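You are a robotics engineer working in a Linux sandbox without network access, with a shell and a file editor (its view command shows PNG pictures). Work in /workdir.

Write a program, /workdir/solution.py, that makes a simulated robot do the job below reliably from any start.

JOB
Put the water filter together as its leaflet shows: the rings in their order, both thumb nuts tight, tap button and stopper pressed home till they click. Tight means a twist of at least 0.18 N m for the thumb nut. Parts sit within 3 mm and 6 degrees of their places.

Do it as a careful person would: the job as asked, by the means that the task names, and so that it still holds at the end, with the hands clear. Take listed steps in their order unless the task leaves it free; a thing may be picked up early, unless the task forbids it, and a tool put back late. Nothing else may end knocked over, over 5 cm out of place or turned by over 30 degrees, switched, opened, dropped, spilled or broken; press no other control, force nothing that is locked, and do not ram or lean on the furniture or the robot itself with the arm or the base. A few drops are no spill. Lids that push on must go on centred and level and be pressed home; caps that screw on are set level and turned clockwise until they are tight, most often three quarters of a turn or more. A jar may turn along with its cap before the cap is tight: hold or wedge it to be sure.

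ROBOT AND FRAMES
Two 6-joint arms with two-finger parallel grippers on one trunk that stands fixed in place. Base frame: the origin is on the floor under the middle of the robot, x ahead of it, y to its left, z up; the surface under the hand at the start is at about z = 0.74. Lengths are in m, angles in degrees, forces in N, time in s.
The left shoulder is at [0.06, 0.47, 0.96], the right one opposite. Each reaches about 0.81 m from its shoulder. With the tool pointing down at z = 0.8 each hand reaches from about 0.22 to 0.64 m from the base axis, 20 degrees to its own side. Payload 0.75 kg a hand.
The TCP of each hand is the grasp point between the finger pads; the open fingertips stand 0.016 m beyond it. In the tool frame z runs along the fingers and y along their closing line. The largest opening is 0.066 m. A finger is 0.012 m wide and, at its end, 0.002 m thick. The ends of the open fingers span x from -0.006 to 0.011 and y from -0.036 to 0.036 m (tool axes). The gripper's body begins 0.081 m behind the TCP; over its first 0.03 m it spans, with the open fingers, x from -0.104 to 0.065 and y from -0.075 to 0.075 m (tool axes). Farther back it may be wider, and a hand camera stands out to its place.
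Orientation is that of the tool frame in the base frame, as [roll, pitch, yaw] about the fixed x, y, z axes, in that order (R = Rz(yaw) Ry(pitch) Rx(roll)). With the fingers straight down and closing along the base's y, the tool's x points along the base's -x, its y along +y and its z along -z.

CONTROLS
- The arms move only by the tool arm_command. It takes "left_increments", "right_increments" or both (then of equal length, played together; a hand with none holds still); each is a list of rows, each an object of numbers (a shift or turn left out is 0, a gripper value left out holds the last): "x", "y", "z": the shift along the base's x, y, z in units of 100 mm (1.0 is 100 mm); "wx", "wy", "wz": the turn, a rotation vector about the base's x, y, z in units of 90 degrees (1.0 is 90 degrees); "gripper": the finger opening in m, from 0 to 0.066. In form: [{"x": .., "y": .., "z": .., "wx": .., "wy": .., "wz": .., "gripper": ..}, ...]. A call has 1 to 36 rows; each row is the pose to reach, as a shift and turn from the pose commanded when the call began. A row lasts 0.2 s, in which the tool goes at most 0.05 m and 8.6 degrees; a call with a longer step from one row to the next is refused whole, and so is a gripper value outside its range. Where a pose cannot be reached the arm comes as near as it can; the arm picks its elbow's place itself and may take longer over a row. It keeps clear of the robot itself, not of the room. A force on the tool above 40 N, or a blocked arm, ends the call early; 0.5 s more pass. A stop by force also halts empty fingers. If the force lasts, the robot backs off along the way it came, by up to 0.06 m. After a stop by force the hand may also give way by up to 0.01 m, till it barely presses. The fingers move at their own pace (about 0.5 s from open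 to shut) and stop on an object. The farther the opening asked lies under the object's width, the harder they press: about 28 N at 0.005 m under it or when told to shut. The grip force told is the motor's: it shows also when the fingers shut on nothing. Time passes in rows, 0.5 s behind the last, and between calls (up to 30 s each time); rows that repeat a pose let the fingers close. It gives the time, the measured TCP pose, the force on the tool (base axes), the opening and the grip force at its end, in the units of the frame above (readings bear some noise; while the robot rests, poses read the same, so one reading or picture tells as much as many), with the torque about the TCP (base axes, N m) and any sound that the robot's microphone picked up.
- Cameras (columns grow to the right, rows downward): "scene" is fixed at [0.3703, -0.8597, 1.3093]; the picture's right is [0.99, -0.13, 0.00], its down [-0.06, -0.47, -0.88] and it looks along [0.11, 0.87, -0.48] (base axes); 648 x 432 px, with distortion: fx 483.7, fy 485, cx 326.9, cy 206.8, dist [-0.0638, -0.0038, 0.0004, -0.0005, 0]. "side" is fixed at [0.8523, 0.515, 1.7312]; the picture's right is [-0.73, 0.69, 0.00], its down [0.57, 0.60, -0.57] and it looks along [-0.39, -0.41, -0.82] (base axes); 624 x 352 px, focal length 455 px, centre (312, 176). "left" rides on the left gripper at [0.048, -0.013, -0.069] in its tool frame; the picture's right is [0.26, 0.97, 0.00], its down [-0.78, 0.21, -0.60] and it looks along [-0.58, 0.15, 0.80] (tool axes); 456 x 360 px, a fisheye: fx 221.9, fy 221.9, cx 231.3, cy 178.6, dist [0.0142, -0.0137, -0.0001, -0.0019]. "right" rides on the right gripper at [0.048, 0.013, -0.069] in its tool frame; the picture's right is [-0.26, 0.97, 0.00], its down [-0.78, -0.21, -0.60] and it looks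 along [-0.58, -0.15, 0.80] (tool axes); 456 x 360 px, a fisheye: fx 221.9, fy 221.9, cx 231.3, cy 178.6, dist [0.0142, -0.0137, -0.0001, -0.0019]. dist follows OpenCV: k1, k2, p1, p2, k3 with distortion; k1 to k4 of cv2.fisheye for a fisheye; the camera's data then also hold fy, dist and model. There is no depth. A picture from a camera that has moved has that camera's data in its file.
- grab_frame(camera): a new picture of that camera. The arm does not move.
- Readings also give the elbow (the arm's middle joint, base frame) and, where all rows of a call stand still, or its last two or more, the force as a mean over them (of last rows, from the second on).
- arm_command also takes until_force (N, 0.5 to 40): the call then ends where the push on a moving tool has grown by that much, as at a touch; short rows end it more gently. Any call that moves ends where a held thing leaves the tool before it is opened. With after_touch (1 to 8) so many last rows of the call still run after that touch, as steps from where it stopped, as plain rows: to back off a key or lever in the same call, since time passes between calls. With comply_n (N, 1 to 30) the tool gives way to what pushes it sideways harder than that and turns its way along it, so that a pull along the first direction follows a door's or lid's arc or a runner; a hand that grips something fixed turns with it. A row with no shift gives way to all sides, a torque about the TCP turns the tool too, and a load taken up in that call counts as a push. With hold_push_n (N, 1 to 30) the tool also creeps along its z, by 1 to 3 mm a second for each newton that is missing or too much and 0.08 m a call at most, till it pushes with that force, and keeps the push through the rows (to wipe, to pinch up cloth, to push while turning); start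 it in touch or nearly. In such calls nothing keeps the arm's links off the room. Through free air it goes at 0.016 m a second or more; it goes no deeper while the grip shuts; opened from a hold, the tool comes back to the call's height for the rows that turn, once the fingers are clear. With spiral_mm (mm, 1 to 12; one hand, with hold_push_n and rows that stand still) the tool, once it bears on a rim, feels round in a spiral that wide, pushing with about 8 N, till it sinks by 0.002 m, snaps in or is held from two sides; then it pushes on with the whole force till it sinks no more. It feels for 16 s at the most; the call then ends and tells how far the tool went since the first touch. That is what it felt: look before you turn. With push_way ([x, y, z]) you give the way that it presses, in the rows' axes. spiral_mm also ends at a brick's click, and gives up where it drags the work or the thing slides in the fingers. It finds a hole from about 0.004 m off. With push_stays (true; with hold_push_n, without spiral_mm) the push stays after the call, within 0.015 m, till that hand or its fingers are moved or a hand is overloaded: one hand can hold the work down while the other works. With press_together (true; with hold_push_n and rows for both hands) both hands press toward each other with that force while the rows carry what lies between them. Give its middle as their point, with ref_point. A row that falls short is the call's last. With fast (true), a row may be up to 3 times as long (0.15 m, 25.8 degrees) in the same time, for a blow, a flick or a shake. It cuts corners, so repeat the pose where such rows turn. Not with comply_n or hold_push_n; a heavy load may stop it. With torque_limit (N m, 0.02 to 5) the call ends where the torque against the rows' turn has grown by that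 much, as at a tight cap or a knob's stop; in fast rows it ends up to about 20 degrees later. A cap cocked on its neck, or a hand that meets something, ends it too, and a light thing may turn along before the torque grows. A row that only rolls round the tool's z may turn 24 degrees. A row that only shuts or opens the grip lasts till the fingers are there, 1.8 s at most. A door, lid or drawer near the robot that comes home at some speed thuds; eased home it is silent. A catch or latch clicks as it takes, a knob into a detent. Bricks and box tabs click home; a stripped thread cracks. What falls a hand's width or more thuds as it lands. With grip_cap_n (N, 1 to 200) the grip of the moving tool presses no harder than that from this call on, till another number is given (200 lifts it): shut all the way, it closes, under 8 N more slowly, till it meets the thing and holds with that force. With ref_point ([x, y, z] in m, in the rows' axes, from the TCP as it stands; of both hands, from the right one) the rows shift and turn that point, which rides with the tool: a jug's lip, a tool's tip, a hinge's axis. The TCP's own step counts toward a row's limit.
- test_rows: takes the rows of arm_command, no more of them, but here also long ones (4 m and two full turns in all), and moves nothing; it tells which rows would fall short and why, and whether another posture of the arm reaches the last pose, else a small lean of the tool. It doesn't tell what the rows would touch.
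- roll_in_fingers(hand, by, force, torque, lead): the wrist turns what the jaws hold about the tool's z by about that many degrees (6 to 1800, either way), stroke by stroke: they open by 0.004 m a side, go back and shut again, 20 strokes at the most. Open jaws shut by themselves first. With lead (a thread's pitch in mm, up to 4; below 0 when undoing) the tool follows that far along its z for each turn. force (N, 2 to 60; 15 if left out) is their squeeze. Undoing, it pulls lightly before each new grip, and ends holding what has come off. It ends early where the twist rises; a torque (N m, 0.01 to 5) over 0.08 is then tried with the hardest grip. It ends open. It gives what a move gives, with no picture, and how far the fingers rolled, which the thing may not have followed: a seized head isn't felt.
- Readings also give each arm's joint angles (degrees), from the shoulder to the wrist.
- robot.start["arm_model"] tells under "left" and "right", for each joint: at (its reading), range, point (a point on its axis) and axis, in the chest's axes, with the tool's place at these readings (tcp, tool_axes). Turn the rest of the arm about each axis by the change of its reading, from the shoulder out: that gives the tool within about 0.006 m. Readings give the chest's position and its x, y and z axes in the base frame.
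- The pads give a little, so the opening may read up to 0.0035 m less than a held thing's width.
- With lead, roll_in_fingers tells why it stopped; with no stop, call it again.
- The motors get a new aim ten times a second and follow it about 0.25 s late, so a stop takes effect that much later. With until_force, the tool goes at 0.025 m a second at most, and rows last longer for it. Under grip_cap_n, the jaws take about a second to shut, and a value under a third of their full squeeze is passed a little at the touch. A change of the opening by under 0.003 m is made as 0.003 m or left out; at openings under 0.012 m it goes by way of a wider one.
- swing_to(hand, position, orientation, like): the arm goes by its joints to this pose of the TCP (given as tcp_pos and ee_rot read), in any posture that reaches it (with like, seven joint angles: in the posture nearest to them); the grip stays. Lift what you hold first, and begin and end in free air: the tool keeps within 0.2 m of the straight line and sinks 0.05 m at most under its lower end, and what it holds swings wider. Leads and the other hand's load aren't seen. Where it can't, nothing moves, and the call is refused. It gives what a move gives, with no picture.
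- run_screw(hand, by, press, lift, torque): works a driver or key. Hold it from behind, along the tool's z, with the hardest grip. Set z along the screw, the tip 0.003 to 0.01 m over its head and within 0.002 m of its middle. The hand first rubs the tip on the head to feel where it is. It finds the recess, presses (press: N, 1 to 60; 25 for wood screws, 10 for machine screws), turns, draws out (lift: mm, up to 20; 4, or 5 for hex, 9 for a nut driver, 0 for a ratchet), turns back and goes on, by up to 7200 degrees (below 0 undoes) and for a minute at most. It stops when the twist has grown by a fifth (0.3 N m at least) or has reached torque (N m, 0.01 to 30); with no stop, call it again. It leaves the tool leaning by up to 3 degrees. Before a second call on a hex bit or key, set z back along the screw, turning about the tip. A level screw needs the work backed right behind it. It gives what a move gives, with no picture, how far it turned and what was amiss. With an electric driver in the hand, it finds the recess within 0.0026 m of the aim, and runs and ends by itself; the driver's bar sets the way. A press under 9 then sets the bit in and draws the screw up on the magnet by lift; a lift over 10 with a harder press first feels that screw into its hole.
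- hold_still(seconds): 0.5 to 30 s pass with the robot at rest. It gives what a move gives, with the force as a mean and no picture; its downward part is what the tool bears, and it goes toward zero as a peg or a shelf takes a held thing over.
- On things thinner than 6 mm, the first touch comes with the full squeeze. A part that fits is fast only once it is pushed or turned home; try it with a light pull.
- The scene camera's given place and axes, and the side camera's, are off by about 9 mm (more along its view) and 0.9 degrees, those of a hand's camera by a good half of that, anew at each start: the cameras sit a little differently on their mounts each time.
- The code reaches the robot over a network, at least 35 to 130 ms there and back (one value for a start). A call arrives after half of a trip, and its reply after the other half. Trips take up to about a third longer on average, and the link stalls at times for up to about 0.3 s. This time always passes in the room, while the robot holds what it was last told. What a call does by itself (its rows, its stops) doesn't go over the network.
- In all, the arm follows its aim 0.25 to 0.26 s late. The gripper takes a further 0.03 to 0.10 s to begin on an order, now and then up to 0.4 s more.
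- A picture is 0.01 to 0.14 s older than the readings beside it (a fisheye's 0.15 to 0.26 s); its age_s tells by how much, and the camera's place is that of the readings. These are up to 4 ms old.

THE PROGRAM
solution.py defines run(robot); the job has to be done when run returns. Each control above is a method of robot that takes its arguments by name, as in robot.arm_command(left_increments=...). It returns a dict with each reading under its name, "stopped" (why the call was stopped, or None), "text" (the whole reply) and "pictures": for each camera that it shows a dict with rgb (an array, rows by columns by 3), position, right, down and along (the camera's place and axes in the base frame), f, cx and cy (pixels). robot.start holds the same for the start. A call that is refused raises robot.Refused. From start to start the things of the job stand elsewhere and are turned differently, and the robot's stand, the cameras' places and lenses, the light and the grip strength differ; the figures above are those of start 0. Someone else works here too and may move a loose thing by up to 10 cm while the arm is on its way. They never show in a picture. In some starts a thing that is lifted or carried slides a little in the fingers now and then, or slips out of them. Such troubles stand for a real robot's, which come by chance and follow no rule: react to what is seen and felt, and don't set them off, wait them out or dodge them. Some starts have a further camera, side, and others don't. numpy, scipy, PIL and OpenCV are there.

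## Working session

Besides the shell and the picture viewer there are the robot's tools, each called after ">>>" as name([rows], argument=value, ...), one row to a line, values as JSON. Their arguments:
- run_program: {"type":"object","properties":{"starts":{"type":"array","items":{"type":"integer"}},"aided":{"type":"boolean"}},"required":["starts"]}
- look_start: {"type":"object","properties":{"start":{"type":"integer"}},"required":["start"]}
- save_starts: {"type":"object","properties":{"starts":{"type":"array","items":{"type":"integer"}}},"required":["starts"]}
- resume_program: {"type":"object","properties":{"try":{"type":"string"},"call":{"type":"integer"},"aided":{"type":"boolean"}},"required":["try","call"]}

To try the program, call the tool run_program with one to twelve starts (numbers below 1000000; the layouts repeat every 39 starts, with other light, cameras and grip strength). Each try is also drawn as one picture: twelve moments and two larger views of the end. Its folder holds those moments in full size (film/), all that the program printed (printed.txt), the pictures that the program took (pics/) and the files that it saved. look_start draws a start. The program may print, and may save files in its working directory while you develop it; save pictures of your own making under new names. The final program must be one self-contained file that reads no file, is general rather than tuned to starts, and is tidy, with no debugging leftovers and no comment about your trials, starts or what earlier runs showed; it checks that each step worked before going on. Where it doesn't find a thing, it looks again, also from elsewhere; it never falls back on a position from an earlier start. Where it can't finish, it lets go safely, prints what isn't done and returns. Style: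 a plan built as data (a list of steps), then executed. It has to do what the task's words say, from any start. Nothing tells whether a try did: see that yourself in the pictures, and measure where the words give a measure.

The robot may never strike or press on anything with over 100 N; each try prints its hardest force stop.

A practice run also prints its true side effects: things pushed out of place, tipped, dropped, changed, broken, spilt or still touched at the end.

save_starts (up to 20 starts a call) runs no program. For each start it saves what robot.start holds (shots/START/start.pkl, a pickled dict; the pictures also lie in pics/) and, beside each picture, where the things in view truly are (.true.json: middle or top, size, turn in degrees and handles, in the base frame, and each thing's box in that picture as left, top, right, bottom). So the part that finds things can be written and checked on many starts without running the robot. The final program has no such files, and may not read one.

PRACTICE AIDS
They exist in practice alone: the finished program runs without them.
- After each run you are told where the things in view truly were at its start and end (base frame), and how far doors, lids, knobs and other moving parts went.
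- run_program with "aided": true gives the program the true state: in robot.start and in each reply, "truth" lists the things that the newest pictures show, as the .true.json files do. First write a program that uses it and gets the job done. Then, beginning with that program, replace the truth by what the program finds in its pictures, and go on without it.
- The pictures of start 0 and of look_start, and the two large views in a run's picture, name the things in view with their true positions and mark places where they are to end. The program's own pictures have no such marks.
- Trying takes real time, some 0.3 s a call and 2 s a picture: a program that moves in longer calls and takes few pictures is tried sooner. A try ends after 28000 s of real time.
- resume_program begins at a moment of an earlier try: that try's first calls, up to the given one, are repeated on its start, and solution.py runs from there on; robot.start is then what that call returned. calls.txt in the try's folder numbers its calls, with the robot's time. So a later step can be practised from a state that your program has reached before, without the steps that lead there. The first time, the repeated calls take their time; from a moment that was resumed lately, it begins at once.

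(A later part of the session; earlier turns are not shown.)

```bash
cd /workdir; cat src/k_looking.py
```

```text
# ---------------------------------------------------------------- looking around

REST = np.radians([5, -28, 112, 0, 95, 5])
TOUR = np.radians([[25, -21, 116, -11, 84, 126], [22, -17, 114, -24, 102, -4], [14, 9, 85, -24, 81, -122],
                   [-6, 36, 47, -29, 92, -122], [-28, 21, 72, -27, 68, -79], [-68, 25, 60, 20, 77, -129],
                   [-56, 13, 74, -2, 97, -47], [-48, -3, 102, 14, 104, 25], [-68, 0, 98, 35, 91, 83],
                   [-36, 37, 43, 37, 100, 92], [-33, -25, 123, 34, 68, 74], [4, 20, 68, 8, 100, 25]])
MIRROR = {"left": np.ones(6), "right": np.array([-1, 1, 1, -1, 1, -1])}


class Looker:
    """Moves the arms through free air, one at a time, and keeps what is known of the room up to date."""

    def __init__(self, robot):
        self.arms = [Arm(robot, name) for name in HANDS]
        self.room = Room(self.arms)
        self.built, self.last_seen = {}, []

    @property
    def base(self):
        return self.built[BASE, 0]

    def loose(self, kind=None):
        return [thing for thing in self.room.around() if thing not in self.built.values() and kind in (None, thing.kind)]

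    def parked(self, arm):
        return abs(arm.angles - REST * MIRROR[arm.name]).max() < rad(5)

    def park(self, arm):
        if not self.parked(arm):
            arm.follow(self.room.route(arm, REST * MIRROR[arm.name], arm.opening))

    def travel(self, arm, posture, opening=None):
        if comfort(posture) < -LEEWAY:
            raise Trouble(f"the {arm.name} arm cannot reach that far")
        self.park(self.arms[arm is self.arms[0]])
        arm.follow(self.room.route(arm, posture, max(arm.opening, opening or 0)), opening)

    def rise(self, arm, least=0.02, way=UP):
        """Draws the hand straight back, at least so far and till it is in the clear."""
        heights = np.arange(0.005, 0.16, 0.005)
        postures = arm.calibration.angles(shifted(np.tile(arm.tool, (len(heights), 1, 1)), heights[:, None] * way))
        clear = (self.room.clearance(arm, postures, arm.opening, arm.held, leeway=arm.leeway) > 0.012) & (heights >= least)
        count = min(np.append(clear, True).argmax() + 1, np.append(comfort(postures) < -0.7 * arm.leeway, True).argmax())
        if count:
            arm.follow(postures[:count][::-2][::-1])

    def tour(self):
        """Views of the whole table, from both hands."""
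        views = []
        for arm in (arm for arm in self.arms if not arm.held):
            postures = TOUR * MIRROR[arm.name]
            for posture in postures[self.room.clearance(arm, postures, WIDE_OPEN) > 0.015] if self.room.things else postures:
                self.travel(arm, posture, WIDE_OPEN)
                views.append(arm.look())
        return views

    def look_at(self, point, distance, count=2, arms=None):
        """Views of a point from different sides."""
        views = []
        for _ in range(count):
            choices = [(*viewpoint(self.room, arm, point, distance, views), arm) for arm in arms or self.arms if not arm.held]
            _, posture, arm = min(choices, key=lambda choice: choice[0])
            if posture is not None:
                self.travel(arm, posture, WIDE_OPEN)
                views.append(arm.look())
        return views

    def survey(self):
        """Calibrates the arms and finds the things."""
        views, calibrations = self.tour(), [arm.calibration for arm in self.arms]
        for arm in calibrations:
            own = [view for view in views if view.calibration is arm]
            mount = mount_from_fingers([view.picture for view in own], arm.read_mount, own[-1].opening)
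            arm.expected[12:] = arm.errors[12:] = difference(arm.read_mount, mount)
        doubtful = take_stock(self.room, views)
        self.built[BASE, 0] = self.room.things[0]
        for arm in self.arms:
            views += self.look_at(carry(self.base.pose, [0.03, 0, 0.15]), 0.1, 4, [arm])
        adjust(views, self.room.things, (4, 3, 2, 2), cameras=True, calibrations=calibrations)
        if agreement(views, self.base, self.room.things) < 0.3:
            raise Trouble("the filter's base was not found")
        self.settle_doubts(doubtful)
        self.search(KINDS, views)

    def forget(self, thing):
        if thing in self.room.things:
            self.room.things.remove(thing)
            self.last_seen.append(thing.place)

    def inspect(self, thing):
        """Looks at a part from near by. Gives it as it truly lies, or None if it is not there."""
        views = self.look_at(thing.place + thing.kind.top * UP, 0.035 + thing.kind.radius)
        known = thing in self.room.things
        self.room.things = [other for other in self.room.things if other is not thing]
        if thing.kind.colour:
            kinds = [kind for kind in KINDS if kind.colour == thing.kind.colour and self.room.lacks(kind)]
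            score, found = recognise(self.room, views, kinds, thing.place, guess=thing)
        else:
            found = replace(thing, spread=LOOSE)
            score = refit(views, found, self.room.things)
        if score < (0.35 if known and norm(found.place - thing.place) < 0.0025 else 0.5):
            self.last_seen.append(thing.place)
            return None
        found.doubted = False
        self.room.things.append(found)
        return found

    def settle_doubts(self, guesses):
        for guess in guesses:
            if self.room.lacks(guess.kind) and self.room.gap_at(guess.place) > 0.004 and not self.inspect(guess):
                self.last_seen.pop()

    def search(self, kinds, views=()):
        """Looks for lacking things of these kinds: round where they were last, where the view was poor, and all over."""
        views, places, self.last_seen = list(views), self.last_seen, []
        for look in ("near", "hidden", "all", "hidden"):
            if not any(self.room.lacks(kind) for kind in kinds):
                break
            if look == "near":
                new = [view for place in places for view in self.look_at(np.r_[place[:2], PART_HEIGHT], 0.17, 3)]
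            elif look == "all":
                views, new = [], self.tour()
            else:
                new = [view for place in (hidden_places(self.room, views)[:4] if views else ())
                       for view in self.look_at(np.r_[place, PART_HEIGHT], 0.14)]
            if new:
                views += new
                self.take_in(views)

    def search_on_things(self, kind):
        """Looks for a small part that may have fallen on the base's plate, on the lid or into the tank."""
        for large in self.room.around():
            if large.kind in DECKS and kind.colour and self.room.lacks(kind):
                level = self.room.level_at(large.place)
                overhead = Overhead(self.look_at(np.r_[large.place[:2], max(level, large.place[2]) + 0.04], 0.14, 3))
                places = overhead.peaks(overhead.patches(kind.colour, level - kind.bottom, 0.016), 0.2)
                for place in places[norm(places - large.place[:2], axis=1) < large.kind.radius][:3]:
                    if self.room.lacks(kind):
                        self.inspect(Thing(kind, lying(kind, place, UP, level)))

    def take_in(self, views):
        """Drops the things that the views show to be gone, and adds those that are new."""
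        for thing in self.loose():
            near = [view for view in best_views(views, thing.place, self.room.around(thing), 3)
                    if norm(view.camera()[:3, 3] - thing.place) < 0.33]
            if len(near) > 1 and agreement(near, thing, self.room.things) < 0.15:
                self.forget(thing)
        find_large(self.room, views)
        self.settle_doubts(find_small(self.room, views))

    def assembly(self, spread):
        """The base and what is built on it, as one thing."""
        places = carry(inverse(self.base.pose), [part.place for part in self.built.values()])
        tubes = [part.kind.tubes + [0, 0, z, z, x, y] for part, (x, y, z) in zip(self.built.values(), places)]
        return Thing(Kind("filter", None, 1e3 * np.vstack(tubes)), self.base.pose, spread)

    def apart_from_base(self):
        return [thing for thing in self.room.things if thing not in self.built.values()]

    def base_stands(self, view):
        """Whether a view shows the base where it is thought to be."""
        seen = self.assembly(STANDING * [0.1, 0.1, 1, 1, 1, 0.2])
        return (refit([view], seen, self.apart_from_base(), (5, 3, 2, 2)) > 0.3
                and norm(carry(seen.pose - self.base.pose, RODS.tubes[:, [4, 5, 3]]), axis=1).max() < 0.002)

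    def shift_base(self, new):
        change = new @ inverse(self.base.pose)
        for thing in self.built.values():
            thing.pose = change @ thing.pose

    def measure_base(self, views, guesses):
        """Moves the base to where the views show it, starting from guessed poses. Tells whether they do show it."""
        assembly = self.assembly(STANDING)
        trials = [replace(assembly, pose=guess) for guess in guesses]
        scores = [refit(views, trial, self.apart_from_base()) for trial in trials]
        if max(scores) > 0.33:
            self.shift_base(trials[np.argmax(scores)].pose)
        return max(scores) > 0.33

    def find_base_again(self):
        """Makes sure where the base stands, in case it has been moved."""
        def look_closely():
            views = self.look_at(carry(self.base.pose, [0.03, 0, 0.19]), 0.12, 5)
            return self.measure_base(views, [self.base.pose @ spun(angle) for angle in (0, 0.1, -0.1)])

        if self.built and not look_closely():
            views = self.tour()
            found = find_base(views, Overhead(views)).pose
            if not (self.measure_base(views, [found, pose(found[:3, 3], self.base.pose[:3, :3])]) and look_closely()):
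                raise Trouble("the filter's base is not where it was")
```

```bash
cd /workdir; cat src/i_survey.py
```

```text
# ---------------------------------------------------------------- finding things

WORK_AREA = np.array([[0.16, -0.68], [0.78, 0.68]])
PART_HEIGHT = 0.759


def on_level(camera, rays, height):
    """Where rays (camera frame) meet a level plane, and how far away."""
    ways = np.einsum("...ij,...j->...i", camera[..., :3, :3], rays)
    distance = (camera[..., 2, 3] - height) / np.maximum(-ways[..., 2], 1e-3)
    return camera[..., :2, 3] + distance[..., None] * ways[..., :2], distance


def colour_spots(view):
    """The colour and the ray of each patch that could be a small part."""
    camera, spots = view.camera(), []
    for number, colour in enumerate(TINTS):
        mask = (view.picture.likeness(colour) > 0.5).astype(np.uint8)
        for contour in cv2.findContours(mask, cv2.RETR_LIST, cv2.CHAIN_APPROX_NONE)[0]:
            if 20 < len(contour) < 200 and cv2.contourArea(contour, True) < -0.055 * len(contour) ** 2:
                rays = view.picture.rays(contour)
                ray = unit(rays.mean(0))
                place, distance = on_level(camera, ray, PART_HEIGHT)
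                if (0.009 < norm(rays - ray, axis=1).mean() * distance < 0.034 and distance < 0.55
                        and np.all((place > WORK_AREA[0]) & (place < WORK_AREA[1])) and view.sees(rays, (), camera).all()):
                    spots.append((number, ray))
    return spots


def calibrate_roughly(views):
    """Finds the joint offsets at which the colour spots of different views fall together on the table."""
    arms = list({id(view.calibration): view.calibration for view in views}.values())
    spots = [(number, colour, ray) for number, view in enumerate(views) for colour, ray in colour_spots(view)]
    number, colour, rays = (np.array(column) for column in zip(*spots))
    owner = np.array([arms.index(views[each].calibration) for each in number])
    angles = np.array([views[each].angles for each in number])
    first, second = np.nonzero((number[:, None] < number) & (colour[:, None] == colour))

    def scatter(offsets, width, pairs):
        places = np.zeros((len(rays), 2))
        for index, (arm, offset) in enumerate(zip(arms, offsets.reshape(-1, 6))):
            own = owner == index
            places[own] = on_level(arm.tool(angles[own] + offset * arm.spread[:6]) @ arm.mount(), rays[own], PART_HEIGHT)[0]
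        gaps = ((places[first[pairs]] - places[second[pairs]]) ** 2).sum(1)
        return 0.25 * offsets @ offsets - np.exp(-0.5 * gaps / width ** 2).sum()

    offsets = np.zeros((len(arms), 6))
    for index in range(len(arms)):
        pairs = (owner[first] == index) & (owner[second] == index)
        trials = np.tile(offsets, (7 ** 3, 1, 1))
        trials[:, index, 3:] = 0.8 * (np.indices((7, 7, 7)).reshape(3, -1).T - 3)
        offsets = min(trials, key=lambda trial: scatter(trial.ravel(), 0.015, pairs))
    for width in (0.012, 0.006):
        offsets = minimize(scatter, offsets.ravel(), (width, slice(None)), tol=0.05).x
    for arm, offset in zip(arms, offsets.reshape(-1, 6)):
        arm.errors[:6] += offset * arm.spread[:6]


class Overhead:
    """Many views laid over each other on level planes, as maps of the work area."""

    CELL = 0.002

    def __init__(self, views, others=()):
        self.views, self.masks = views, []
        self.cells = np.stack(np.meshgrid(*(np.arange(*span, self.CELL) for span in WORK_AREA.T), indexing="ij"), -1)
        for view in views:
            camera, picture = view.camera(), view.picture
            pixels = np.stack(np.meshgrid(np.arange(1.5, picture.width, 4), np.arange(1.5, picture.height, 4)), -1)
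            rays = picture.rays(pixels)
            clear = view.sees(rays * on_level(camera, rays, PART_HEIGHT)[1][:, None].clip(0, 1), others, camera)
            self.masks.append(cv2.erode(clear.reshape(pixels.shape[:2]).astype(np.float32), None))

    def mean(self, height, measure):
        """The mean over the views of measure(picture, pixels) at a height, and how well each cell is seen."""
        points = np.dstack([self.cells, np.full(self.cells.shape[:2], height)]).astype(np.float32)
        total = weights = 0.0
        for view, mask in zip(self.views, self.masks):
            camera = view.camera()
            local = (points - camera[:3, 3].astype(np.float32)) @ camera[:3, :3].astype(np.float32)
            pixels = view.picture.project(local)
            sharpness = (0.33 * max(camera[2, 3] - height, 0) / (local ** 2).sum(-1)) ** 2
            weight = view.picture.sample((pixels - 1.5) / 4, mask) * sharpness.clip(0, 2) * (sharpness > 0.04)
            total, weights = total + weight * measure(view.picture, pixels), weights + weight
        return total / (weights + 0.15), weights

    def at(self, layer, points):
        return map_coordinates(layer, np.moveaxis((points[..., :2] - WORK_AREA[0]) / self.CELL, -1, 0), order=1)

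    def band(self, inner, outer):
        """A ring-shaped filter that sums to 1, and the direction of each of its cells as a complex number."""
        reach = int(outer / self.CELL) + 2
        offsets = self.CELL * np.arange(-reach, reach + 1)
        offsets = offsets[:, None] + 1j * offsets
        ring = (np.minimum(abs(offsets) - inner, outer - abs(offsets)) / self.CELL + 0.5).clip(0, 1)
        return ring / ring.sum(), np.exp(1j * np.angle(offsets))

    def edges(self, height):
        """Strength of the edges, with twice their direction as the phase."""
        def measure(picture, pixels):
            down, right = np.gradient(picture.sample(pixels), axis=(0, 1))
            tensor = ((down + 1j * right) ** 2).mean(-1)
            return tensor / (abs(tensor) + 6.0 ** 2)
        return self.mean(height, measure)[0]

    def circles(self, edges, radius, slack):
        """For each cell, how well the edges follow a circle round it."""
        ring, direction = self.band(radius - slack, radius + slack)
        return fftconvolve(edges, ring / direction ** 2, "same").real

    def patches(self, colour, height, radius):
        """For each cell, how much of a colour there is in a disc round it, wide areas of that colour left out."""
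        likeness = self.mean(height, lambda picture, pixels: picture.sample(pixels, picture.likeness(colour)))[0]
        likeness = cv2.morphologyEx(likeness, cv2.MORPH_TOPHAT, (self.band(-1, 0.036)[0] > 0).astype(np.uint8))
        return fftconvolve(likeness, self.band(-1, 0.8 * radius)[0], "same")

    def peaks(self, score, least, apart=0.025):
        """The places of the score's peaks, the highest first."""
        top = (score == cv2.dilate(score, np.ones((2 * int(apart / self.CELL / 1.4) + 1,) * 2))) & (score > least)
        return self.cells[top][np.argsort(-score[top])]


def find_board(overhead):
    """The board's pose: the rectangle of its size that stands out brightest from the table."""
    shade = overhead.mean(BOARD, lambda picture, pixels: np.log(picture.sample(pixels)[..., 1:].sum(-1) + 40))[0]
    slopes = np.dstack(np.gradient(shade)).reshape(-1, 2).clip(-0.1, 0.1)
    fits = []
    for heading in np.radians(np.arange(-20, 20.1, 0.25)):
        axes = turn(heading * UP)[:, :2].T
        middle, score = np.array([0, 0, (BOARD + TABLE) / 2]), 0.0
        for axis, half in zip(axes, BOARD_SIZE):
            along = overhead.cells.reshape(-1, 2) @ axis[:2] / overhead.CELL + 500
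            rise = np.convolve(np.bincount(along.round().astype(int), slopes @ axis[:2], 1000), [1, 2, 1], "same")
            span = round(2 * half / overhead.CELL)
            both = np.sqrt(rise[:-span].clip(0) * -rise[span:].clip(max=0))
            middle, score = middle + axis * ((both.argmax() - 500) * overhead.CELL + half), score + both.max()
        fits.append((score, pose(middle, turn(heading * UP))))
    return max(fits, key=lambda fit: fit[0])[1]


def find_backdrop(room, views):
    """The wide pale areas behind the board, such as the leaflet, as a tree of places."""
    overhead = Overhead(views, [thing for thing in room.things if thing.kind.radius > 0.025])
    pale = overhead.mean(TABLE + 0.004, lambda picture, pixels: picture.sample(pixels, picture.likeness("white")))[0] > 0.3
    pale &= room.beyond_board(np.dstack([overhead.cells, pale]))[..., :2].max(-1) > 0.01
    for thing in room.things:
        pale &= norm(overhead.cells - thing.place[:2], axis=-1) > thing.kind.radius * (1 + 0.5 * (thing.kind is TANK))
    pale = cv2.morphologyEx(pale.astype(np.uint8), cv2.MORPH_OPEN, np.ones((14, 14))) > 0
    return cKDTree(np.vstack([overhead.cells[pale & (overhead.cells[..., 0] > BACK_OF_TABLE)], WORK_AREA[1]]))


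def best_views(views, point, others, count):
    """The views that show a point from nearest by."""
    rated = []
    for view in views:
        local = carry(inverse(view.camera()), point + CORNERS)
        rated.append(view.sees(local, others, view.camera()).mean() ** 2 / norm(local[0]))
    return [views[index] for index in np.argsort(rated)[::-1][:count] if rated[index] > 0]


def find_base(views, overhead):
    """The base by its top rim, set so that its rods fall on dark spots and its tap on the side that shows one."""
    place = overhead.peaks(overhead.circles(overhead.edges(BOARD + 0.135), 0.087, 0.003), 0)[0]
    poses = np.array([spun(heading) for heading in np.radians(np.arange(180))])
    poses = np.vstack([shifted(poses, [*place + 0.001 * (np.array(step) - 8), BOARD]) for step in np.ndindex(17, 17)])
    dark = sum(overhead.mean(BOARD + height, lambda picture, pixels: 255 - picture.sample(pixels)[..., 2])[0]
               for height in (0.15, 0.18, 0.21))
    dark = cv2.morphologyEx(dark, cv2.MORPH_TOPHAT, np.ones((9, 9)))
    best = poses[overhead.at(dark, carry(poses, RODS.tubes[:, [4, 5, 2]])).prod(1).argmax()]
    bases = [Thing(BASE, best @ spun(heading), STANDING) for heading in (0, math.pi)]
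    for base in bases:
        adjust(views, [base], (2, 2))
    return max(bases, key=lambda base: agreement(views, Thing(TAP, base.pose), [base]))


def recognise(room, views, kinds, place, thorough=True, guess=None):
    """The part that fits best at a place, lying flat or in any other way, and its score. A guess comes with close views."""
    views = views if guess else best_views(views, np.r_[place[:2], PART_HEIGHT], room.things, 6)
    others = [other for other in room.things if norm(other.place[:2] - place[:2]) < other.kind.extent + 0.15]
    inset = -room.beyond_board(np.r_[place[:2], BOARD])[:2].max()

    def fitted(thing, reaches):
        return refit(views, thing, others, reaches) - room.misfit(thing), thing

    def best(trials):
        rough = sorted((fitted(thing, (10, 6, 3) if guess else (5, 3)) for thing in trials), key=lambda fit: -fit[0])
        return max((fitted(thing, (3, 2, 2)) for _, thing in rough[:4]), key=lambda fit: fit[0])

    flat = best([Thing(kind, lying(kind, place, axis, room.level_at(place)), FLAT if thorough or inset > 0.008 else LOOSE)
                 for kind in kinds for axis in (UP, -UP)[:2 - kind.two_faced]])
    if not thorough or flat[0] > 0.68 and not -0.03 < inset < 0.004 and not guess:
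        return flat
    other = best([Thing(kind, lying(kind, place, slanted(tilt, heading), room.level_at(place, 0.01)), LOOSE)
                  for kind in ([flat[1].kind] if flat[0] > 0.68 else kinds) for tilt in (25, 52, 90, 130, 160)[:5 - 2 * kind.two_faced]
                  for heading in HEADINGS[::1 + (tilt > 135)]] + [replace(guess, spread=LOOSE) for guess in [guess] if guess])
    score, thing = other if other[0] > flat[0] + 0.03 and 5 < tilt_of(other[1].pose) < 175 or other[0] > flat[0] + 0.15 else flat
    if thing.kind.two_faced and thing.axis[2] < 0:
        thing.pose = nudged(thing.pose, [0, 0, 0, math.pi, 0, 0])
    return score, thing


def find_large(room, views):
    """Adds the base, the tank and the lid to the room, where they are not known yet."""
    overhead = Overhead(views, [thing for thing in room.things if thing.kind is BASE])
    if room.lacks(BASE):
        room.things.append(find_base(views, overhead))
    for kind, rim in ((TANK, TANK.top), (LID, -0.005)):
        if room.lacks(kind):
            score = overhead.circles(overhead.edges(BOARD - 0.002 + rim - kind.bottom), kind.radius - 0.001, 0.004)
            for place in [place for place in overhead.peaks(score, 0.15) if room.gap_at(place) > 0.03][:1]:
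                thing = Thing(kind, lying(kind, place, UP, BOARD - 0.002), LOOSE)
                if refit(views, thing, room.things) > 0.35:
                    room.things.append(thing)


def likely_places(room, views):
    """Places where unknown small parts may lie, the likeliest first, each with the colour seen there."""
    overhead = Overhead(views, [thing for thing in room.things if thing.kind in (BASE, LID)])
    low, high = overhead.edges(BOARD + 0.015), overhead.edges(BOARD + 0.059)
    patches = np.array([overhead.patches(colour, PART_HEIGHT, 0.016) for colour in TINTS])
    coloured = patches.max(0) + 0.7 * (overhead.circles(low, 0.02, 0.002) + overhead.circles(low, 0.0055, 0.0015))
    white = overhead.patches("white", BOARD + 0.027, 0.026) + maximum_filter(
        overhead.circles(high, 0.0266, 0.002) + overhead.circles(high, 0.004, 0.002), 3)
    return ([(place, TINTS[np.argmax([overhead.at(layer, place[None]) for layer in patches])]) for place in overhead.peaks(coloured, 0.3)]
            + [(place, "white") for place in overhead.peaks(white, 0.4)])


def find_small(room, views, thorough=True):
    """Adds the small parts that the views show and that are not known yet. Gives the places that stay in doubt."""
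    doubtful = []
    for place, colour in likely_places(room, views):
        kinds = [kind for kind in KINDS if kind.colour == colour and room.lacks(kind)]
        if kinds and room.gap_at(place) > 0.004 and sum(each == colour for _, each, _ in doubtful) < 4:
            score, thing = recognise(room, views, kinds, place, thorough)
            if score > (0.5 if thorough else 0.4):
                room.things.append(thing)
            else:
                doubtful.append((score, colour, thing))
    return [thing for _, _, thing in sorted(doubtful, key=lambda fit: -fit[0]) if room.lacks(thing.kind)]


def take_stock(room, views):
    """Calibrates the arms on the views of a survey, and finds the board and the things."""
    calibrations = [arm.calibration for arm in room.arms]
    calibrate_roughly(views)
    for thorough in (False, True):
        room.things, room.board = [], find_board(Overhead(views))
        find_large(room, views)
        doubtful = find_small(room, views, thorough)
        marks = [thing for thing in room.things if thorough or thing.kind not in (BASE, CANDLE)]
        adjust(views, marks, (2, 2, 2) if thorough else (4, 3, 3, 2, 2), room.things, True, calibrations)
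    room.backdrop = find_backdrop(room, views)
    return doubtful


def hidden_places(room, views):
    """The places on and round the board that the views show worst."""
    overhead = Overhead(views, room.around())
    seen = overhead.mean(PART_HEIGHT, lambda picture, pixels: 1)[1]
    cells = np.dstack([overhead.cells, seen])
    open_ground = np.all(room.beyond_board(cells)[..., :2] < 0.07, axis=-1) & (cells[..., 0] > PLATFORM_FRONT + 0.03)
    for thing in room.around():
        open_ground &= norm(overhead.cells - thing.place[:2], axis=-1) > thing.kind.radius + 0.012
    return overhead.peaks(fftconvolve(open_ground / (1 + seen), overhead.band(-1, 0.03)[0], "same"), 0.15, 0.12)
```

```bash
cd /workdir; cat src/l_handling.py src/j_plan.py
```

```text
# ---------------------------------------------------------------- handling the parts

FINGERTIP = np.array([0.0075, 0.0, 0.016])
TAP_HANDLE = Kind("tap", None, [(0, 11, -12, 11)], grip=(22, 2, 0))
# How a part may have moved in the fingers: what is free, how unlikely that is, and the turn to begin the fit from.
WAYS_IN_HAND = [(GRIPPED, 0.0, (0, 0, 0)), *((PIVOTED, 0.05, (0, angle, 0)) for angle in (0, -0.25, 0.25, -0.5, 0.5)),
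                *((TWISTED, 0.15, (angle, 0, 0)) for angle in (0, -0.07, 0.07))]
FEELING_OFFSETS = [np.zeros(3)] * 3 + [0.0018 * slanted(90, rad(heading)) for heading in (0, 180, 120, 300, 240, 60)]


def set_on(tool, held, goal):
    """The tool's pose, turned as little as can be, in which a held part lies as the goal does."""
    part = tool @ held.pose
    return pose(goal[:3, 3], turn_onto(part[:3, 2], goal[:3, 2]) @ part[:3, :3]) @ inverse(held.pose)


def gripped(held, kind):
    """A part's pose in the tool frame once the pads have squared and centred it, with its y along their closing line."""
    R = turn_onto(UP, held[:3, 2] * [1, kind is TANK or abs(held[1, 2]) > 0.07, 1])
    R = R @ turn(math.atan2(-R[1, 0], R[1, 1]) * UP)
    x, y, z = held[:3, 3]
    return pose([x, R[1] @ [0, math.copysign(kind.grip_radius, y), -kind.grip_height], z], R)


class Assembler(Looker):
    """Carries out the steps of the plan."""

    def __init__(self, robot):
        super().__init__(robot)
        self.clicked = set()

    # ---- picking up and putting down

    def confirm(self, arm, thing):
        """Looks whether a part still lies where it did. Tells by how much it is seen beside that."""
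        view, seen = arm.look(), replace(thing, spread=UPRIGHT)
        score = refit([view], seen, self.room.around(thing))
        shift, ray = seen.place - thing.place, unit(seen.place - view.camera()[:3, 3])
        shift -= 0.7 * ray * (shift @ ray)
        if score < 0.3 or norm(shift) > 0.005:
            raise Trouble(f"the {thing.kind.name} is no longer where it was")
        return shift

    def pick(self, thing, move):
        arm, kind, back = move.arm, thing.kind, way_back(move.tool)
        self.travel(arm, arm.calibration.angles(shifted(move.tool, HEADROOM * back)), gap_for(kind))
        if arm.close_in(shifted(move.tool, self.confirm(arm, thing) * [1, 1, 0.5]), PINCH, -back) > 0.005:
            raise Trouble(f"something is in the way to the {kind.name}")
        arm.set_grip(0)
        if abs(arm.opening - kind.width + 0.001) > 0.3 * kind.width + 0.001:
            raise Trouble(f"the fingers missed the {kind.name}")
        thing.pose, thing.holder, arm.held = gripped(inverse(arm.tool) @ thing.pose, kind), arm.calibration, thing
        self.rise(arm, HEADROOM, back)
        self.see_in_hand(arm, arm.look())

    def see_in_hand(self, arm, view):
        """Finds how the held part lies in the fingers: turned as before, unless the view clearly shows otherwise."""
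        thing, down = arm.held, -arm.tool[2, :3] * [1, 0, 1]
        if thing.kind is SEAT:
            thing.stretch = 1.0, np.clip((arm.opening + 0.001) / SEAT.width, 0.9, 1.0), 1.0
        squared = gripped(thing.pose, thing.kind)
        fits, others = [], self.room.around() if thing.kind is TANK else ()
        for (spread, doubt, vector), slide in product(WAYS_IN_HAND, (0, 0.005)):
            guess = turned_about(squared, PINCH, squared[:3, :3] @ vector)
            trial = replace(thing, pose=shifted(guess, slide * down), spread=spread)
            score = refit([view], trial, others, (12 if thing.kind is TANK else 8, 8, 5, 3, 2))
            change = 0.4 * angle_between(trial.axis, thing.axis) + 8 * norm(trial.place - thing.place)
            fits.append((score - doubt * (thing.kind is not TANK) - change, score, trial.pose))
        _, score, thing.pose = max(fits, key=lambda fit: fit[0])
        if score < 0.3 or arm.opening < 0.5 * thing.kind.width:
            raise Trouble(f"the {thing.kind.name} does not lie well in the fingers")

    def hover(self, arm, stop):
        """Carries the held part over a stop. Gives the tool's pose at that stop."""
        tools = stop.pose @ SPINS @ inverse(arm.held.pose)
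        costs = rate_tools(self.room, arm, tools, arm.held.kind, stop, spare=-0.002)
        if not np.isfinite(costs).any():
            raise Trouble(f"the {arm.held.kind.name} cannot be put down as it lies in the fingers")
        self.travel(arm, arm.calibration.angles(shifted(tools[costs.argmin()], stop.headroom * UP)))
        return tools[costs.argmin()]

    def release(self, arm):
        thing = arm.held
        thing.pose, thing.holder, thing.stretch, arm.held = arm.tool @ thing.pose, None, Thing.stretch, None
        return thing

    def let_go(self, arm, narrow=False):
        thing = self.release(arm)
        arm.relax()
        arm.set_grip(max(gap_for(thing.kind, narrow), arm.opening + 0.008))
        self.rise(arm, HEADROOM, UP if narrow else way_back(arm.tool))
        return thing

    def set_down(self, arm, stop):
        tool = self.hover(arm, stop)
        arm.go_straight(shifted(tool, 0.01 * UP), 0.008)
        arm.lower(tool[2, 3] - 0.02)
        return self.let_go(arm)

    # ---- making room

    def fetch(self, thing, keep_free=()):
        """Takes a part to a free place, first moving what keeps the hand from it. Tells whether it could be reached."""
        for limit in (5.0, 5.5, np.inf):
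            others = [*self.room.around(thing), *keep_free]
            places = free_places(self.room, thing.kind, others)
            move = plan_fetch(self.room, thing, places, others)
            if move and move.cost < limit:
                self.pick(thing, move)
                self.set_down(move.arm, move.stop)
                return True
            if places and limit < np.inf and not keep_free:
                blocker = find_blocker(self.room, thing)
                if blocker in self.loose():
                    self.fetch(self.inspected(blocker), [Thing(BASE, shifted(thing.pose, -0.02 * UP))])
                elif self.room_to_draw():
                    self.draw_base()
        return False

    def inspected(self, thing):
        found = self.inspect(thing)
        if found is None:
            raise Trouble(f"the {thing.kind.name} is no longer where it was")
        return found

    def drawn_base(self):
        """The base as it would stand after a pull on its tap, towards the robot."""
        return Thing(BASE, shifted(self.base.pose, 0.05 * unit(self.base.pose[:3, 0] - [0.6, 0, 0])))

    def room_to_draw(self):
        return len(self.built) == 1 and self.room.beyond_board(self.drawn_base().place)[:2].max() < -0.07

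    def draw_base(self):
        """Draws the base nearer by its tap, after clearing the way."""
        ghost, tap = self.drawn_base(), pose([*TAP.tubes[0, 4:], 0.051])
        for thing in self.loose():
            gaps = norm(np.array([ghost.place, (ghost.pose @ tap)[:3, 3]])[:, :2] - thing.place[:2], axis=1) - thing.kind.radius
            in_the_way = gaps[0] < BASE.radius + 0.012 or gaps[1] < 0.06 * (thing.kind.top > 0.02)
            if in_the_way and not self.fetch(self.inspected(thing), [ghost]):
                raise Trouble(f"the {thing.kind.name} is in the base's way")
        grasps, grasp_costs = square_grasps(TAP_HANDLE)
        rated = [rate_grasps(self.room, grasps, TAP_HANDLE, Stop(base.pose @ tap, [base, *self.loose()], final=True)) for base in (self.base, ghost)]
        costs = rated[0][1] + rated[1][1] + grasp_costs
        if not np.isfinite(costs).any():
            raise Trouble("the tap is out of reach")
        best = np.unravel_index(costs.argmin(), costs.shape)
        arm, tool, shift = self.arms[best[0]], rated[0][0][best], ghost.place - self.base.place
        self.travel(arm, arm.calibration.angles(shifted(tool, HEADROOM * UP)), gap_for(TAP_HANDLE, True))
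        if not self.base_stands(arm.look()) or arm.close_in(tool, PINCH) > 0.005:
            raise Trouble("the base is not where it was")
        arm.set_grip(0)
        arm.go_straight(shifted(tool, shift), 0.004, push=5 * unit(shift), checks=0)
        arm.relax()
        handle = carry(arm.tool, PINCH)
        heading = spun(math.atan2(*(handle - self.base.place)[1::-1]))
        self.shift_base(shifted(heading, np.r_[handle[:2] - carry(heading, tap[:3, 3])[:2], BOARD]))
        arm.set_grip(gap_for(TAP_HANDLE))
        self.rise(arm, HEADROOM)
        self.find_base_again()

    def prepare(self):
        """Brings the base within reach, and fetches the parts that the hand could not get at when their turn comes."""
        ghosts = self.finished_filter()
        while self.room_to_draw() and not all(
                within_reach(self.room, step.kind, self.goal(step, [self.base, *list(ghosts.values())[:index]], ghosts[step]))
                for index, step in enumerate(ghosts)):
            self.draw_base()
            ghosts = self.finished_filter()
        for kind in KINDS[1:]:
            for thing in self.loose(kind):
                earlier = [ghost for ghost in self.finished_filter().values() if KINDS.index(ghost.kind) < KINDS.index(kind)]
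                if thing in self.room.things and not within_reach(self.room, kind, Stop(thing.pose, self.room.around(thing) + earlier)):
                    self.fetch(self.inspected(thing))

    def finished_filter(self):
        """For each step that fits a part, that part as it will stand."""
        ghosts, supports = {}, {BASE: self.base}
        for step in PLAN:
            if step.action == "fit":
                ghosts[step] = supports[step.kind] = Thing(step.kind, supports[step.support].pose @ pose(1e-3 * np.array(step.place)))
        return ghosts

    # ---- the steps

    def goal(self, step, things, ghost=None):
        place = ghost.place if ghost else carry(self.built[step.support, 0].pose, 1e-3 * np.array(step.place))
        return Stop(pose(place), things, 1e-3 * step.drop, True)

    def choose(self, step):
        """The part for a step: one that lies at its place already, else the one farthest to that side."""
        place = self.goal(step, []).pose[:3, 3]
        self.search([step.kind])
        if self.room.lacks(step.kind):
            self.search_on_things(step.kind)
        if self.room.lacks(step.kind):
            self.inspect(Thing(step.kind, pose(place)))
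        if not self.loose(step.kind):
            raise Trouble(f"no {step.kind.name} was found")
        return max(self.loose(step.kind), key=lambda thing: (
            not thing.doubted, norm(thing.place[:2] - place[:2]) < 0.03, thing.place[1] * (place - self.base.place)[1]))

    def bring(self, step):
        """Gets a part for the step into a hand, in a grasp that serves at its place, unless it lies there already."""
        part = None
        for _ in range(6):
            part = self.inspect(part if part in self.loose(step.kind) else self.choose(step))
            if part not in self.loose(step.kind):
                continue
            goal = self.goal(step, self.room.around(part))
            if norm(part.place - goal.pose[:3, 3]) < 0.0025:
                return part
            move = plan_move(self.room, part, goal)
            if move is None:
                part.doubted = not self.fetch(part)
                if part.doubted:
                    raise Trouble(f"the {step.kind.name} is out of reach")
                continue
            self.pick(part, move)
            if move.stop.final:
                return part
            self.set_down(move.arm, move.stop)
        raise Trouble(f"the {step.kind.name} could not be gripped as its place asks")

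    def line_up(self, arm, step, offset):
        """Brings the held part just over where it will first touch. Gives the tool's height with the part home."""
        part, goal = arm.held, shifted(self.goal(step, []).pose, offset)
        tool = self.hover(arm, self.goal(step, self.room.around()))
        for count in range(7):
            better, foot = set_on(tool, part, goal), carry(part.pose, part.kind.bottom * UP)
            if norm(difference(tool, better)[3:]) > rad(6):
                tool = self.hover(arm, self.goal(step, self.room.around()))
                better = set_on(tool, part, goal)
            arm.close_in(shifted(better, (1e-3 * step.slide + 0.003) * UP), foot)
            self.see_in_hand(arm, arm.look())
            seen = arm.tool @ part.pose
            aside = norm((carry(seen, part.kind.bottom * UP) - goal[:3, 3])[:2])
            if aside < (5e-4 + 0.006 * part.kind.radius) * (1 + 0.15 * count) and tilt_of(seen) < step.askew + 0.3 * count:
                return arm.tool[2, 3] - (seen - goal)[2, 3]
        raise Trouble(f"the {step.kind.name} could not be lined up")

    def slide_on(self, arm, step):
        """Lowers the held part into its place and lets go. Where it catches, it is lifted and tried again, then a little aside."""
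        snaps, measured = arm.snaps, False
        for count, offset in enumerate(FEELING_OFFSETS):
            self.hover(arm, self.goal(step, self.room.around()))
            view = arm.look()
            self.see_in_hand(arm, view)
            if not measured and (count == 2 or not self.base_stands(view)):
                self.find_base_again()
                measured = True
            if arm.lower(self.line_up(arm, step, offset)) < min(0.012, 4.3e-4 * step.slide):
                if arm.snaps > snaps:
                    self.clicked.add(step.kind)
                return self.let_go(arm, narrow=True)
            arm.relax()
            self.rise(arm)
        raise Trouble(f"the {step.kind.name} does not go on")

    def fit(self, step):
        part, views = self.bring(step), []
        for arm in self.arms:
            if arm.held:
                self.slide_on(arm, step)
                views.append(arm.look())
        self.check(step, part, views)
        self.built[step.slot] = part

    def check(self, step, part, views):
        """Makes sure that a part sits in its place, and notes how exactly."""
        for again in (part.kind.radius > 0.05 or not views, True):
            part.pose, part.spread = self.goal(step, []).pose, NEARLY
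            if again:
                views = views + self.look_at(part.place + part.kind.top * UP, 0.04 + part.kind.radius)
            score = refit(views, part, self.room.things, (6, 4, 3, 2, 2))
            miss = part.place - self.goal(step, []).pose[:3, 3]
            if score > 0.35 and norm(miss) < 0.0028 and tilt_of(part.pose) < 5:
                part.pose = pose(part.place * [1, 1, 0] + (part.place - miss) * UP)
                return
        raise Trouble(f"the {part.kind.name} does not sit in its place")

    def press(self, step):
        """Presses a part home with the shut fingertips, harder and harder till it clicks."""
        part = self.built[step.slot]
        if step.kind in self.clicked:
            return
        turns = [grasp_pose(step.kind, lean)[:3, :3] for lean in range(6, 66, 6)]
        touches = np.array([pose((part.kind.top + 0.008) * UP - R @ FINGERTIP, R) for R in turns])
        tools, costs = rate_grasps(self.room, touches, step.kind, Stop(part.pose, self.room.around(part), final=True))
        best = np.unravel_index((costs + 0.1 * np.arange(len(turns))).argmin(), costs.shape)
        if not np.isfinite(costs[best]):
            raise Trouble(f"the {step.kind.name} is out of reach")
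        arm = self.arms[best[0]]
        self.travel(arm, arm.calibration.angles(shifted(tools[best], 0.035 * UP)), WIDE_OPEN)
        tool = shifted(tools[best], self.confirm(arm, part))
        arm.set_grip(0)
        arm.close_in(tool, FINGERTIP)
        snaps = arm.snaps
        arm.lower(arm.tool[2, 3] - 0.016)
        touching = arm.angles[None]
        for force in np.arange(4, step.force + 1, 4):
            if arm.snaps == snaps:
                arm.follow(touching, push=-force * UP, checks=0)
        arm.relax()
        self.rise(arm, HEADROOM)
        if arm.snaps == snaps:
            raise Trouble(f"the {step.kind.name} did not click")
        self.clicked.add(step.kind)
        part.pose = shifted(part.pose, UP * (self.goal(step, []).pose[2, 3] - part.place[2]))

    def see_nut(self, arm, nut):
        """Finds where a nut stands on its rod."""
        view = arm.look()
        trials = [replace(nut, pose=shifted(nut.pose, rise * UP), spread=UPRIGHT) for rise in (0, -0.004, 0.004)]
        scores = [refit([view], trial, (), (8, 5, 3, 2)) for trial in trials]
        if max(scores) < 0.45:
            raise Trouble("the thumb nut is not where it was")
        nut.pose = pose(trials[np.argmax(scores)].place)

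    def stroke(self, arm, nut, count):
        """Grips a nut and turns it about its axis, pressing the base down. Tells after how many steps the twist stopped it."""
        arm.set_grip(0)
        if abs(arm.opening - NUT.width) > 0.005:
            raise Trouble("the fingers missed the thumb nut")
        self.see_nut(arm, nut)
        tools = np.array([turned_about(arm.tool, nut.place, -rad(STROKE_STEP) * index * UP) for index in range(1, count + 1)])
        postures = arm.calibration.angles(tools)
        count = np.append(comfort(postures) < -LEEWAY / 2, True).argmax()
        if count < 5:
            raise Trouble("the thumb nut is out of reach")
        try:
            arm.follow(postures[:count], push=-12 * UP, checks=0, torque_limit=0.25)
            arm.relax()
            stalled = False
        except Stopped:
            count, stalled = norm(postures[:count] - arm.angles, axis=1).argmin(), "torque" in arm.reply["stopped"]
        arm.set_grip(gap_for(NUT, True))
        return count, stalled

    def tighten(self, step):
        """Turns a nut clockwise, stroke by stroke, till the twist stops a stroke and then another at its very start."""
        nut, home = self.built[step.slot], self.goal(step, []).pose[:3, 3]
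        planned = np.r_[home[:2], nut.place[2]]
        nut.pose = pose(planned)
        arm, tools = plan_stroke(self.room, nut)
        at = middle = len(tools) // 2
        self.travel(arm, arm.calibration.angles(shifted(tools[at], NUT_HEADROOM * UP)), gap_for(NUT, True))
        if arm.close_in(shifted(tools[at], self.confirm(arm, nut) * [1, 1, 0]), PINCH) > 0.005:
            raise Trouble("something is in the way to the thumb nut")
        stalls = strokes = 0
        while stalls < 2:
            if strokes * len(tools) * STROKE_STEP > 12 * 360 or norm(nut.place - home) > 0.02:
                raise Trouble("the thumb nut does not turn tight")
            arm.follow(arm.calibration.angles(shifted(tools[:at + 1:2][::-1], nut.place - planned)))
            at, stalled = self.stroke(arm, nut, len(tools) - 1)
            stalls, strokes = stalled * (stalls + 1 if at < 10 else 1), strokes + 1
        arm.follow(arm.calibration.angles(shifted(tools[min(at, middle):middle + 1], nut.place - planned)))
        self.rise(arm, HEADROOM)
        view = arm.look()
        if norm((nut.place - planned)[:2]) > 0.0015:
            self.find_base_again()
        self.check(step, nut, [view])

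    def recover(self):
        """Gets the hands clear after trouble, and puts down what they still hold."""
        for arm in self.arms:
            if arm.held or not self.parked(arm):
                arm.relax()
                if arm.held and arm.opening < 0.5 * arm.held.kind.width:
                    self.forget(self.release(arm))
                if not arm.held:
                    arm.set_grip(arm.opening + 0.012)
                self.rise(arm, 0.02)
            if arm.held:
                self.put_aside(arm)

    def put_aside(self, arm):
        kind, others = arm.held.kind, self.room.around()
        axes = UP, (arm.tool @ arm.held.pose)[:3, 2], *(slanted(90, heading) for heading in HEADINGS), -UP
        for above, axis, place in product((0.003, 0.015), axes, free_places(self.room, kind, others)):
            stop = Stop(lying(kind, place, axis, BOARD + above), others)
            if np.isfinite(rate_tools(self.room, arm, stop.pose @ SPINS @ inverse(arm.held.pose), kind, stop)).any():
                return self.set_down(arm, stop)
        raise Trouble(f"there is no place to put the {kind.name} down")


# ---------------------------------------------------------------- the job

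ATTEMPTS = 8
# A fit or a plan that breaks down numerically counts as a failed attempt, too.
MISHAPS = (Trouble, ArithmeticError, LookupError, ValueError)


def insist(robot, worker, action, *arguments):
    """Does something, and after trouble recovers and tries again. Gives the last trouble, or None once it has worked."""
    trouble, worker.room.balked = None, []
    for attempt in range(ATTEMPTS):
        worker.room.whim = np.random.default_rng(attempt).normal(0, 2, 6) * (attempt > 1)
        try:
            if trouble:
                worker.recover()
                worker.find_base_again()
            action(*arguments)
            return None
        except (*MISHAPS, robot.Refused) as error:
            trouble = error
            worker.room.balked += [arm.angles for arm in worker.arms if not worker.parked(arm)]
    return trouble


def run(robot):
    worker = Assembler(robot)
    to_do = list(PLAN)
    trouble = insist(robot, worker, worker.survey)
    if not trouble:
        insist(robot, worker, worker.prepare)
    while to_do and not trouble:
        trouble = insist(robot, worker, getattr(worker, to_do[0].action), to_do[0])
        if not trouble:
            to_do.pop(0)
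    try:
        worker.recover()
        for arm in worker.arms:
            worker.park(arm)
    except (*MISHAPS, robot.Refused) as error:
        print(f"The hands are not clear: {error}.")
    if to_do:
        print(f"Stopped, because {trouble}. Not done: {', '.join(map(str, to_do))}.")
    else:
        print("The filter is put together.")
# ---------------------------------------------------------------- the plan


@dataclass(frozen=True)
class Step:
    """What to do with a part, and where its middle then lies on its support (mm).

    A fitted part drops so many mm to its place and slides the last of these, starting at most so many degrees askew.
    A pressed part may get so many N."""
    action: str
    kind: Kind
    place: tuple
    drop: float = 0.0
    slide: float = 0.0
    askew: float = 2.5
    force: float = 0.0
    support: Kind = BASE

    @property
    def slot(self):
        return self.kind, self.place[1]

    def __str__(self):
        return f"{self.action} a {self.kind.name}" if self.kind.count > 1 else f"{self.action} the {self.kind.name}"


def on_both_rods(action, kind, height, *details):
    return [Step(action, kind, (0, y, height), *details) for y in (39, -39)]


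PLAN = [
    Step("fit", BUTTON, (116.1, 0, 71.5), 46, 12.5),
    Step("press", BUTTON, (116.1, 0, 70), force=16),
    *on_both_rods("fit", SEAT, 137.9, 119, 86),
    *on_both_rods("fit", MINERAL, 151.4, 110, 77),
    *on_both_rods("fit", CARBON, 169.4, 92, 59),
    *on_both_rods("fit", SAND, 187.4, 74, 41),
    *on_both_rods("fit", CANDLE, 173.4, 95, 54, 0.9),
    *on_both_rods("fit", NUT, 219, 41, 8),
    *on_both_rods("tighten", NUT, 212),
    Step("fit", TANK, (0, 0, 185.9), 110, 9.5),
    Step("fit", LID, (0, 0, 61.6), 42, 9, support=TANK),
    Step("fit", STOPPER, (0, 0, 21), 43, 10, support=LID),
    Step("press", STOPPER, (0, 0, 19), force=40, support=LID),
]
```

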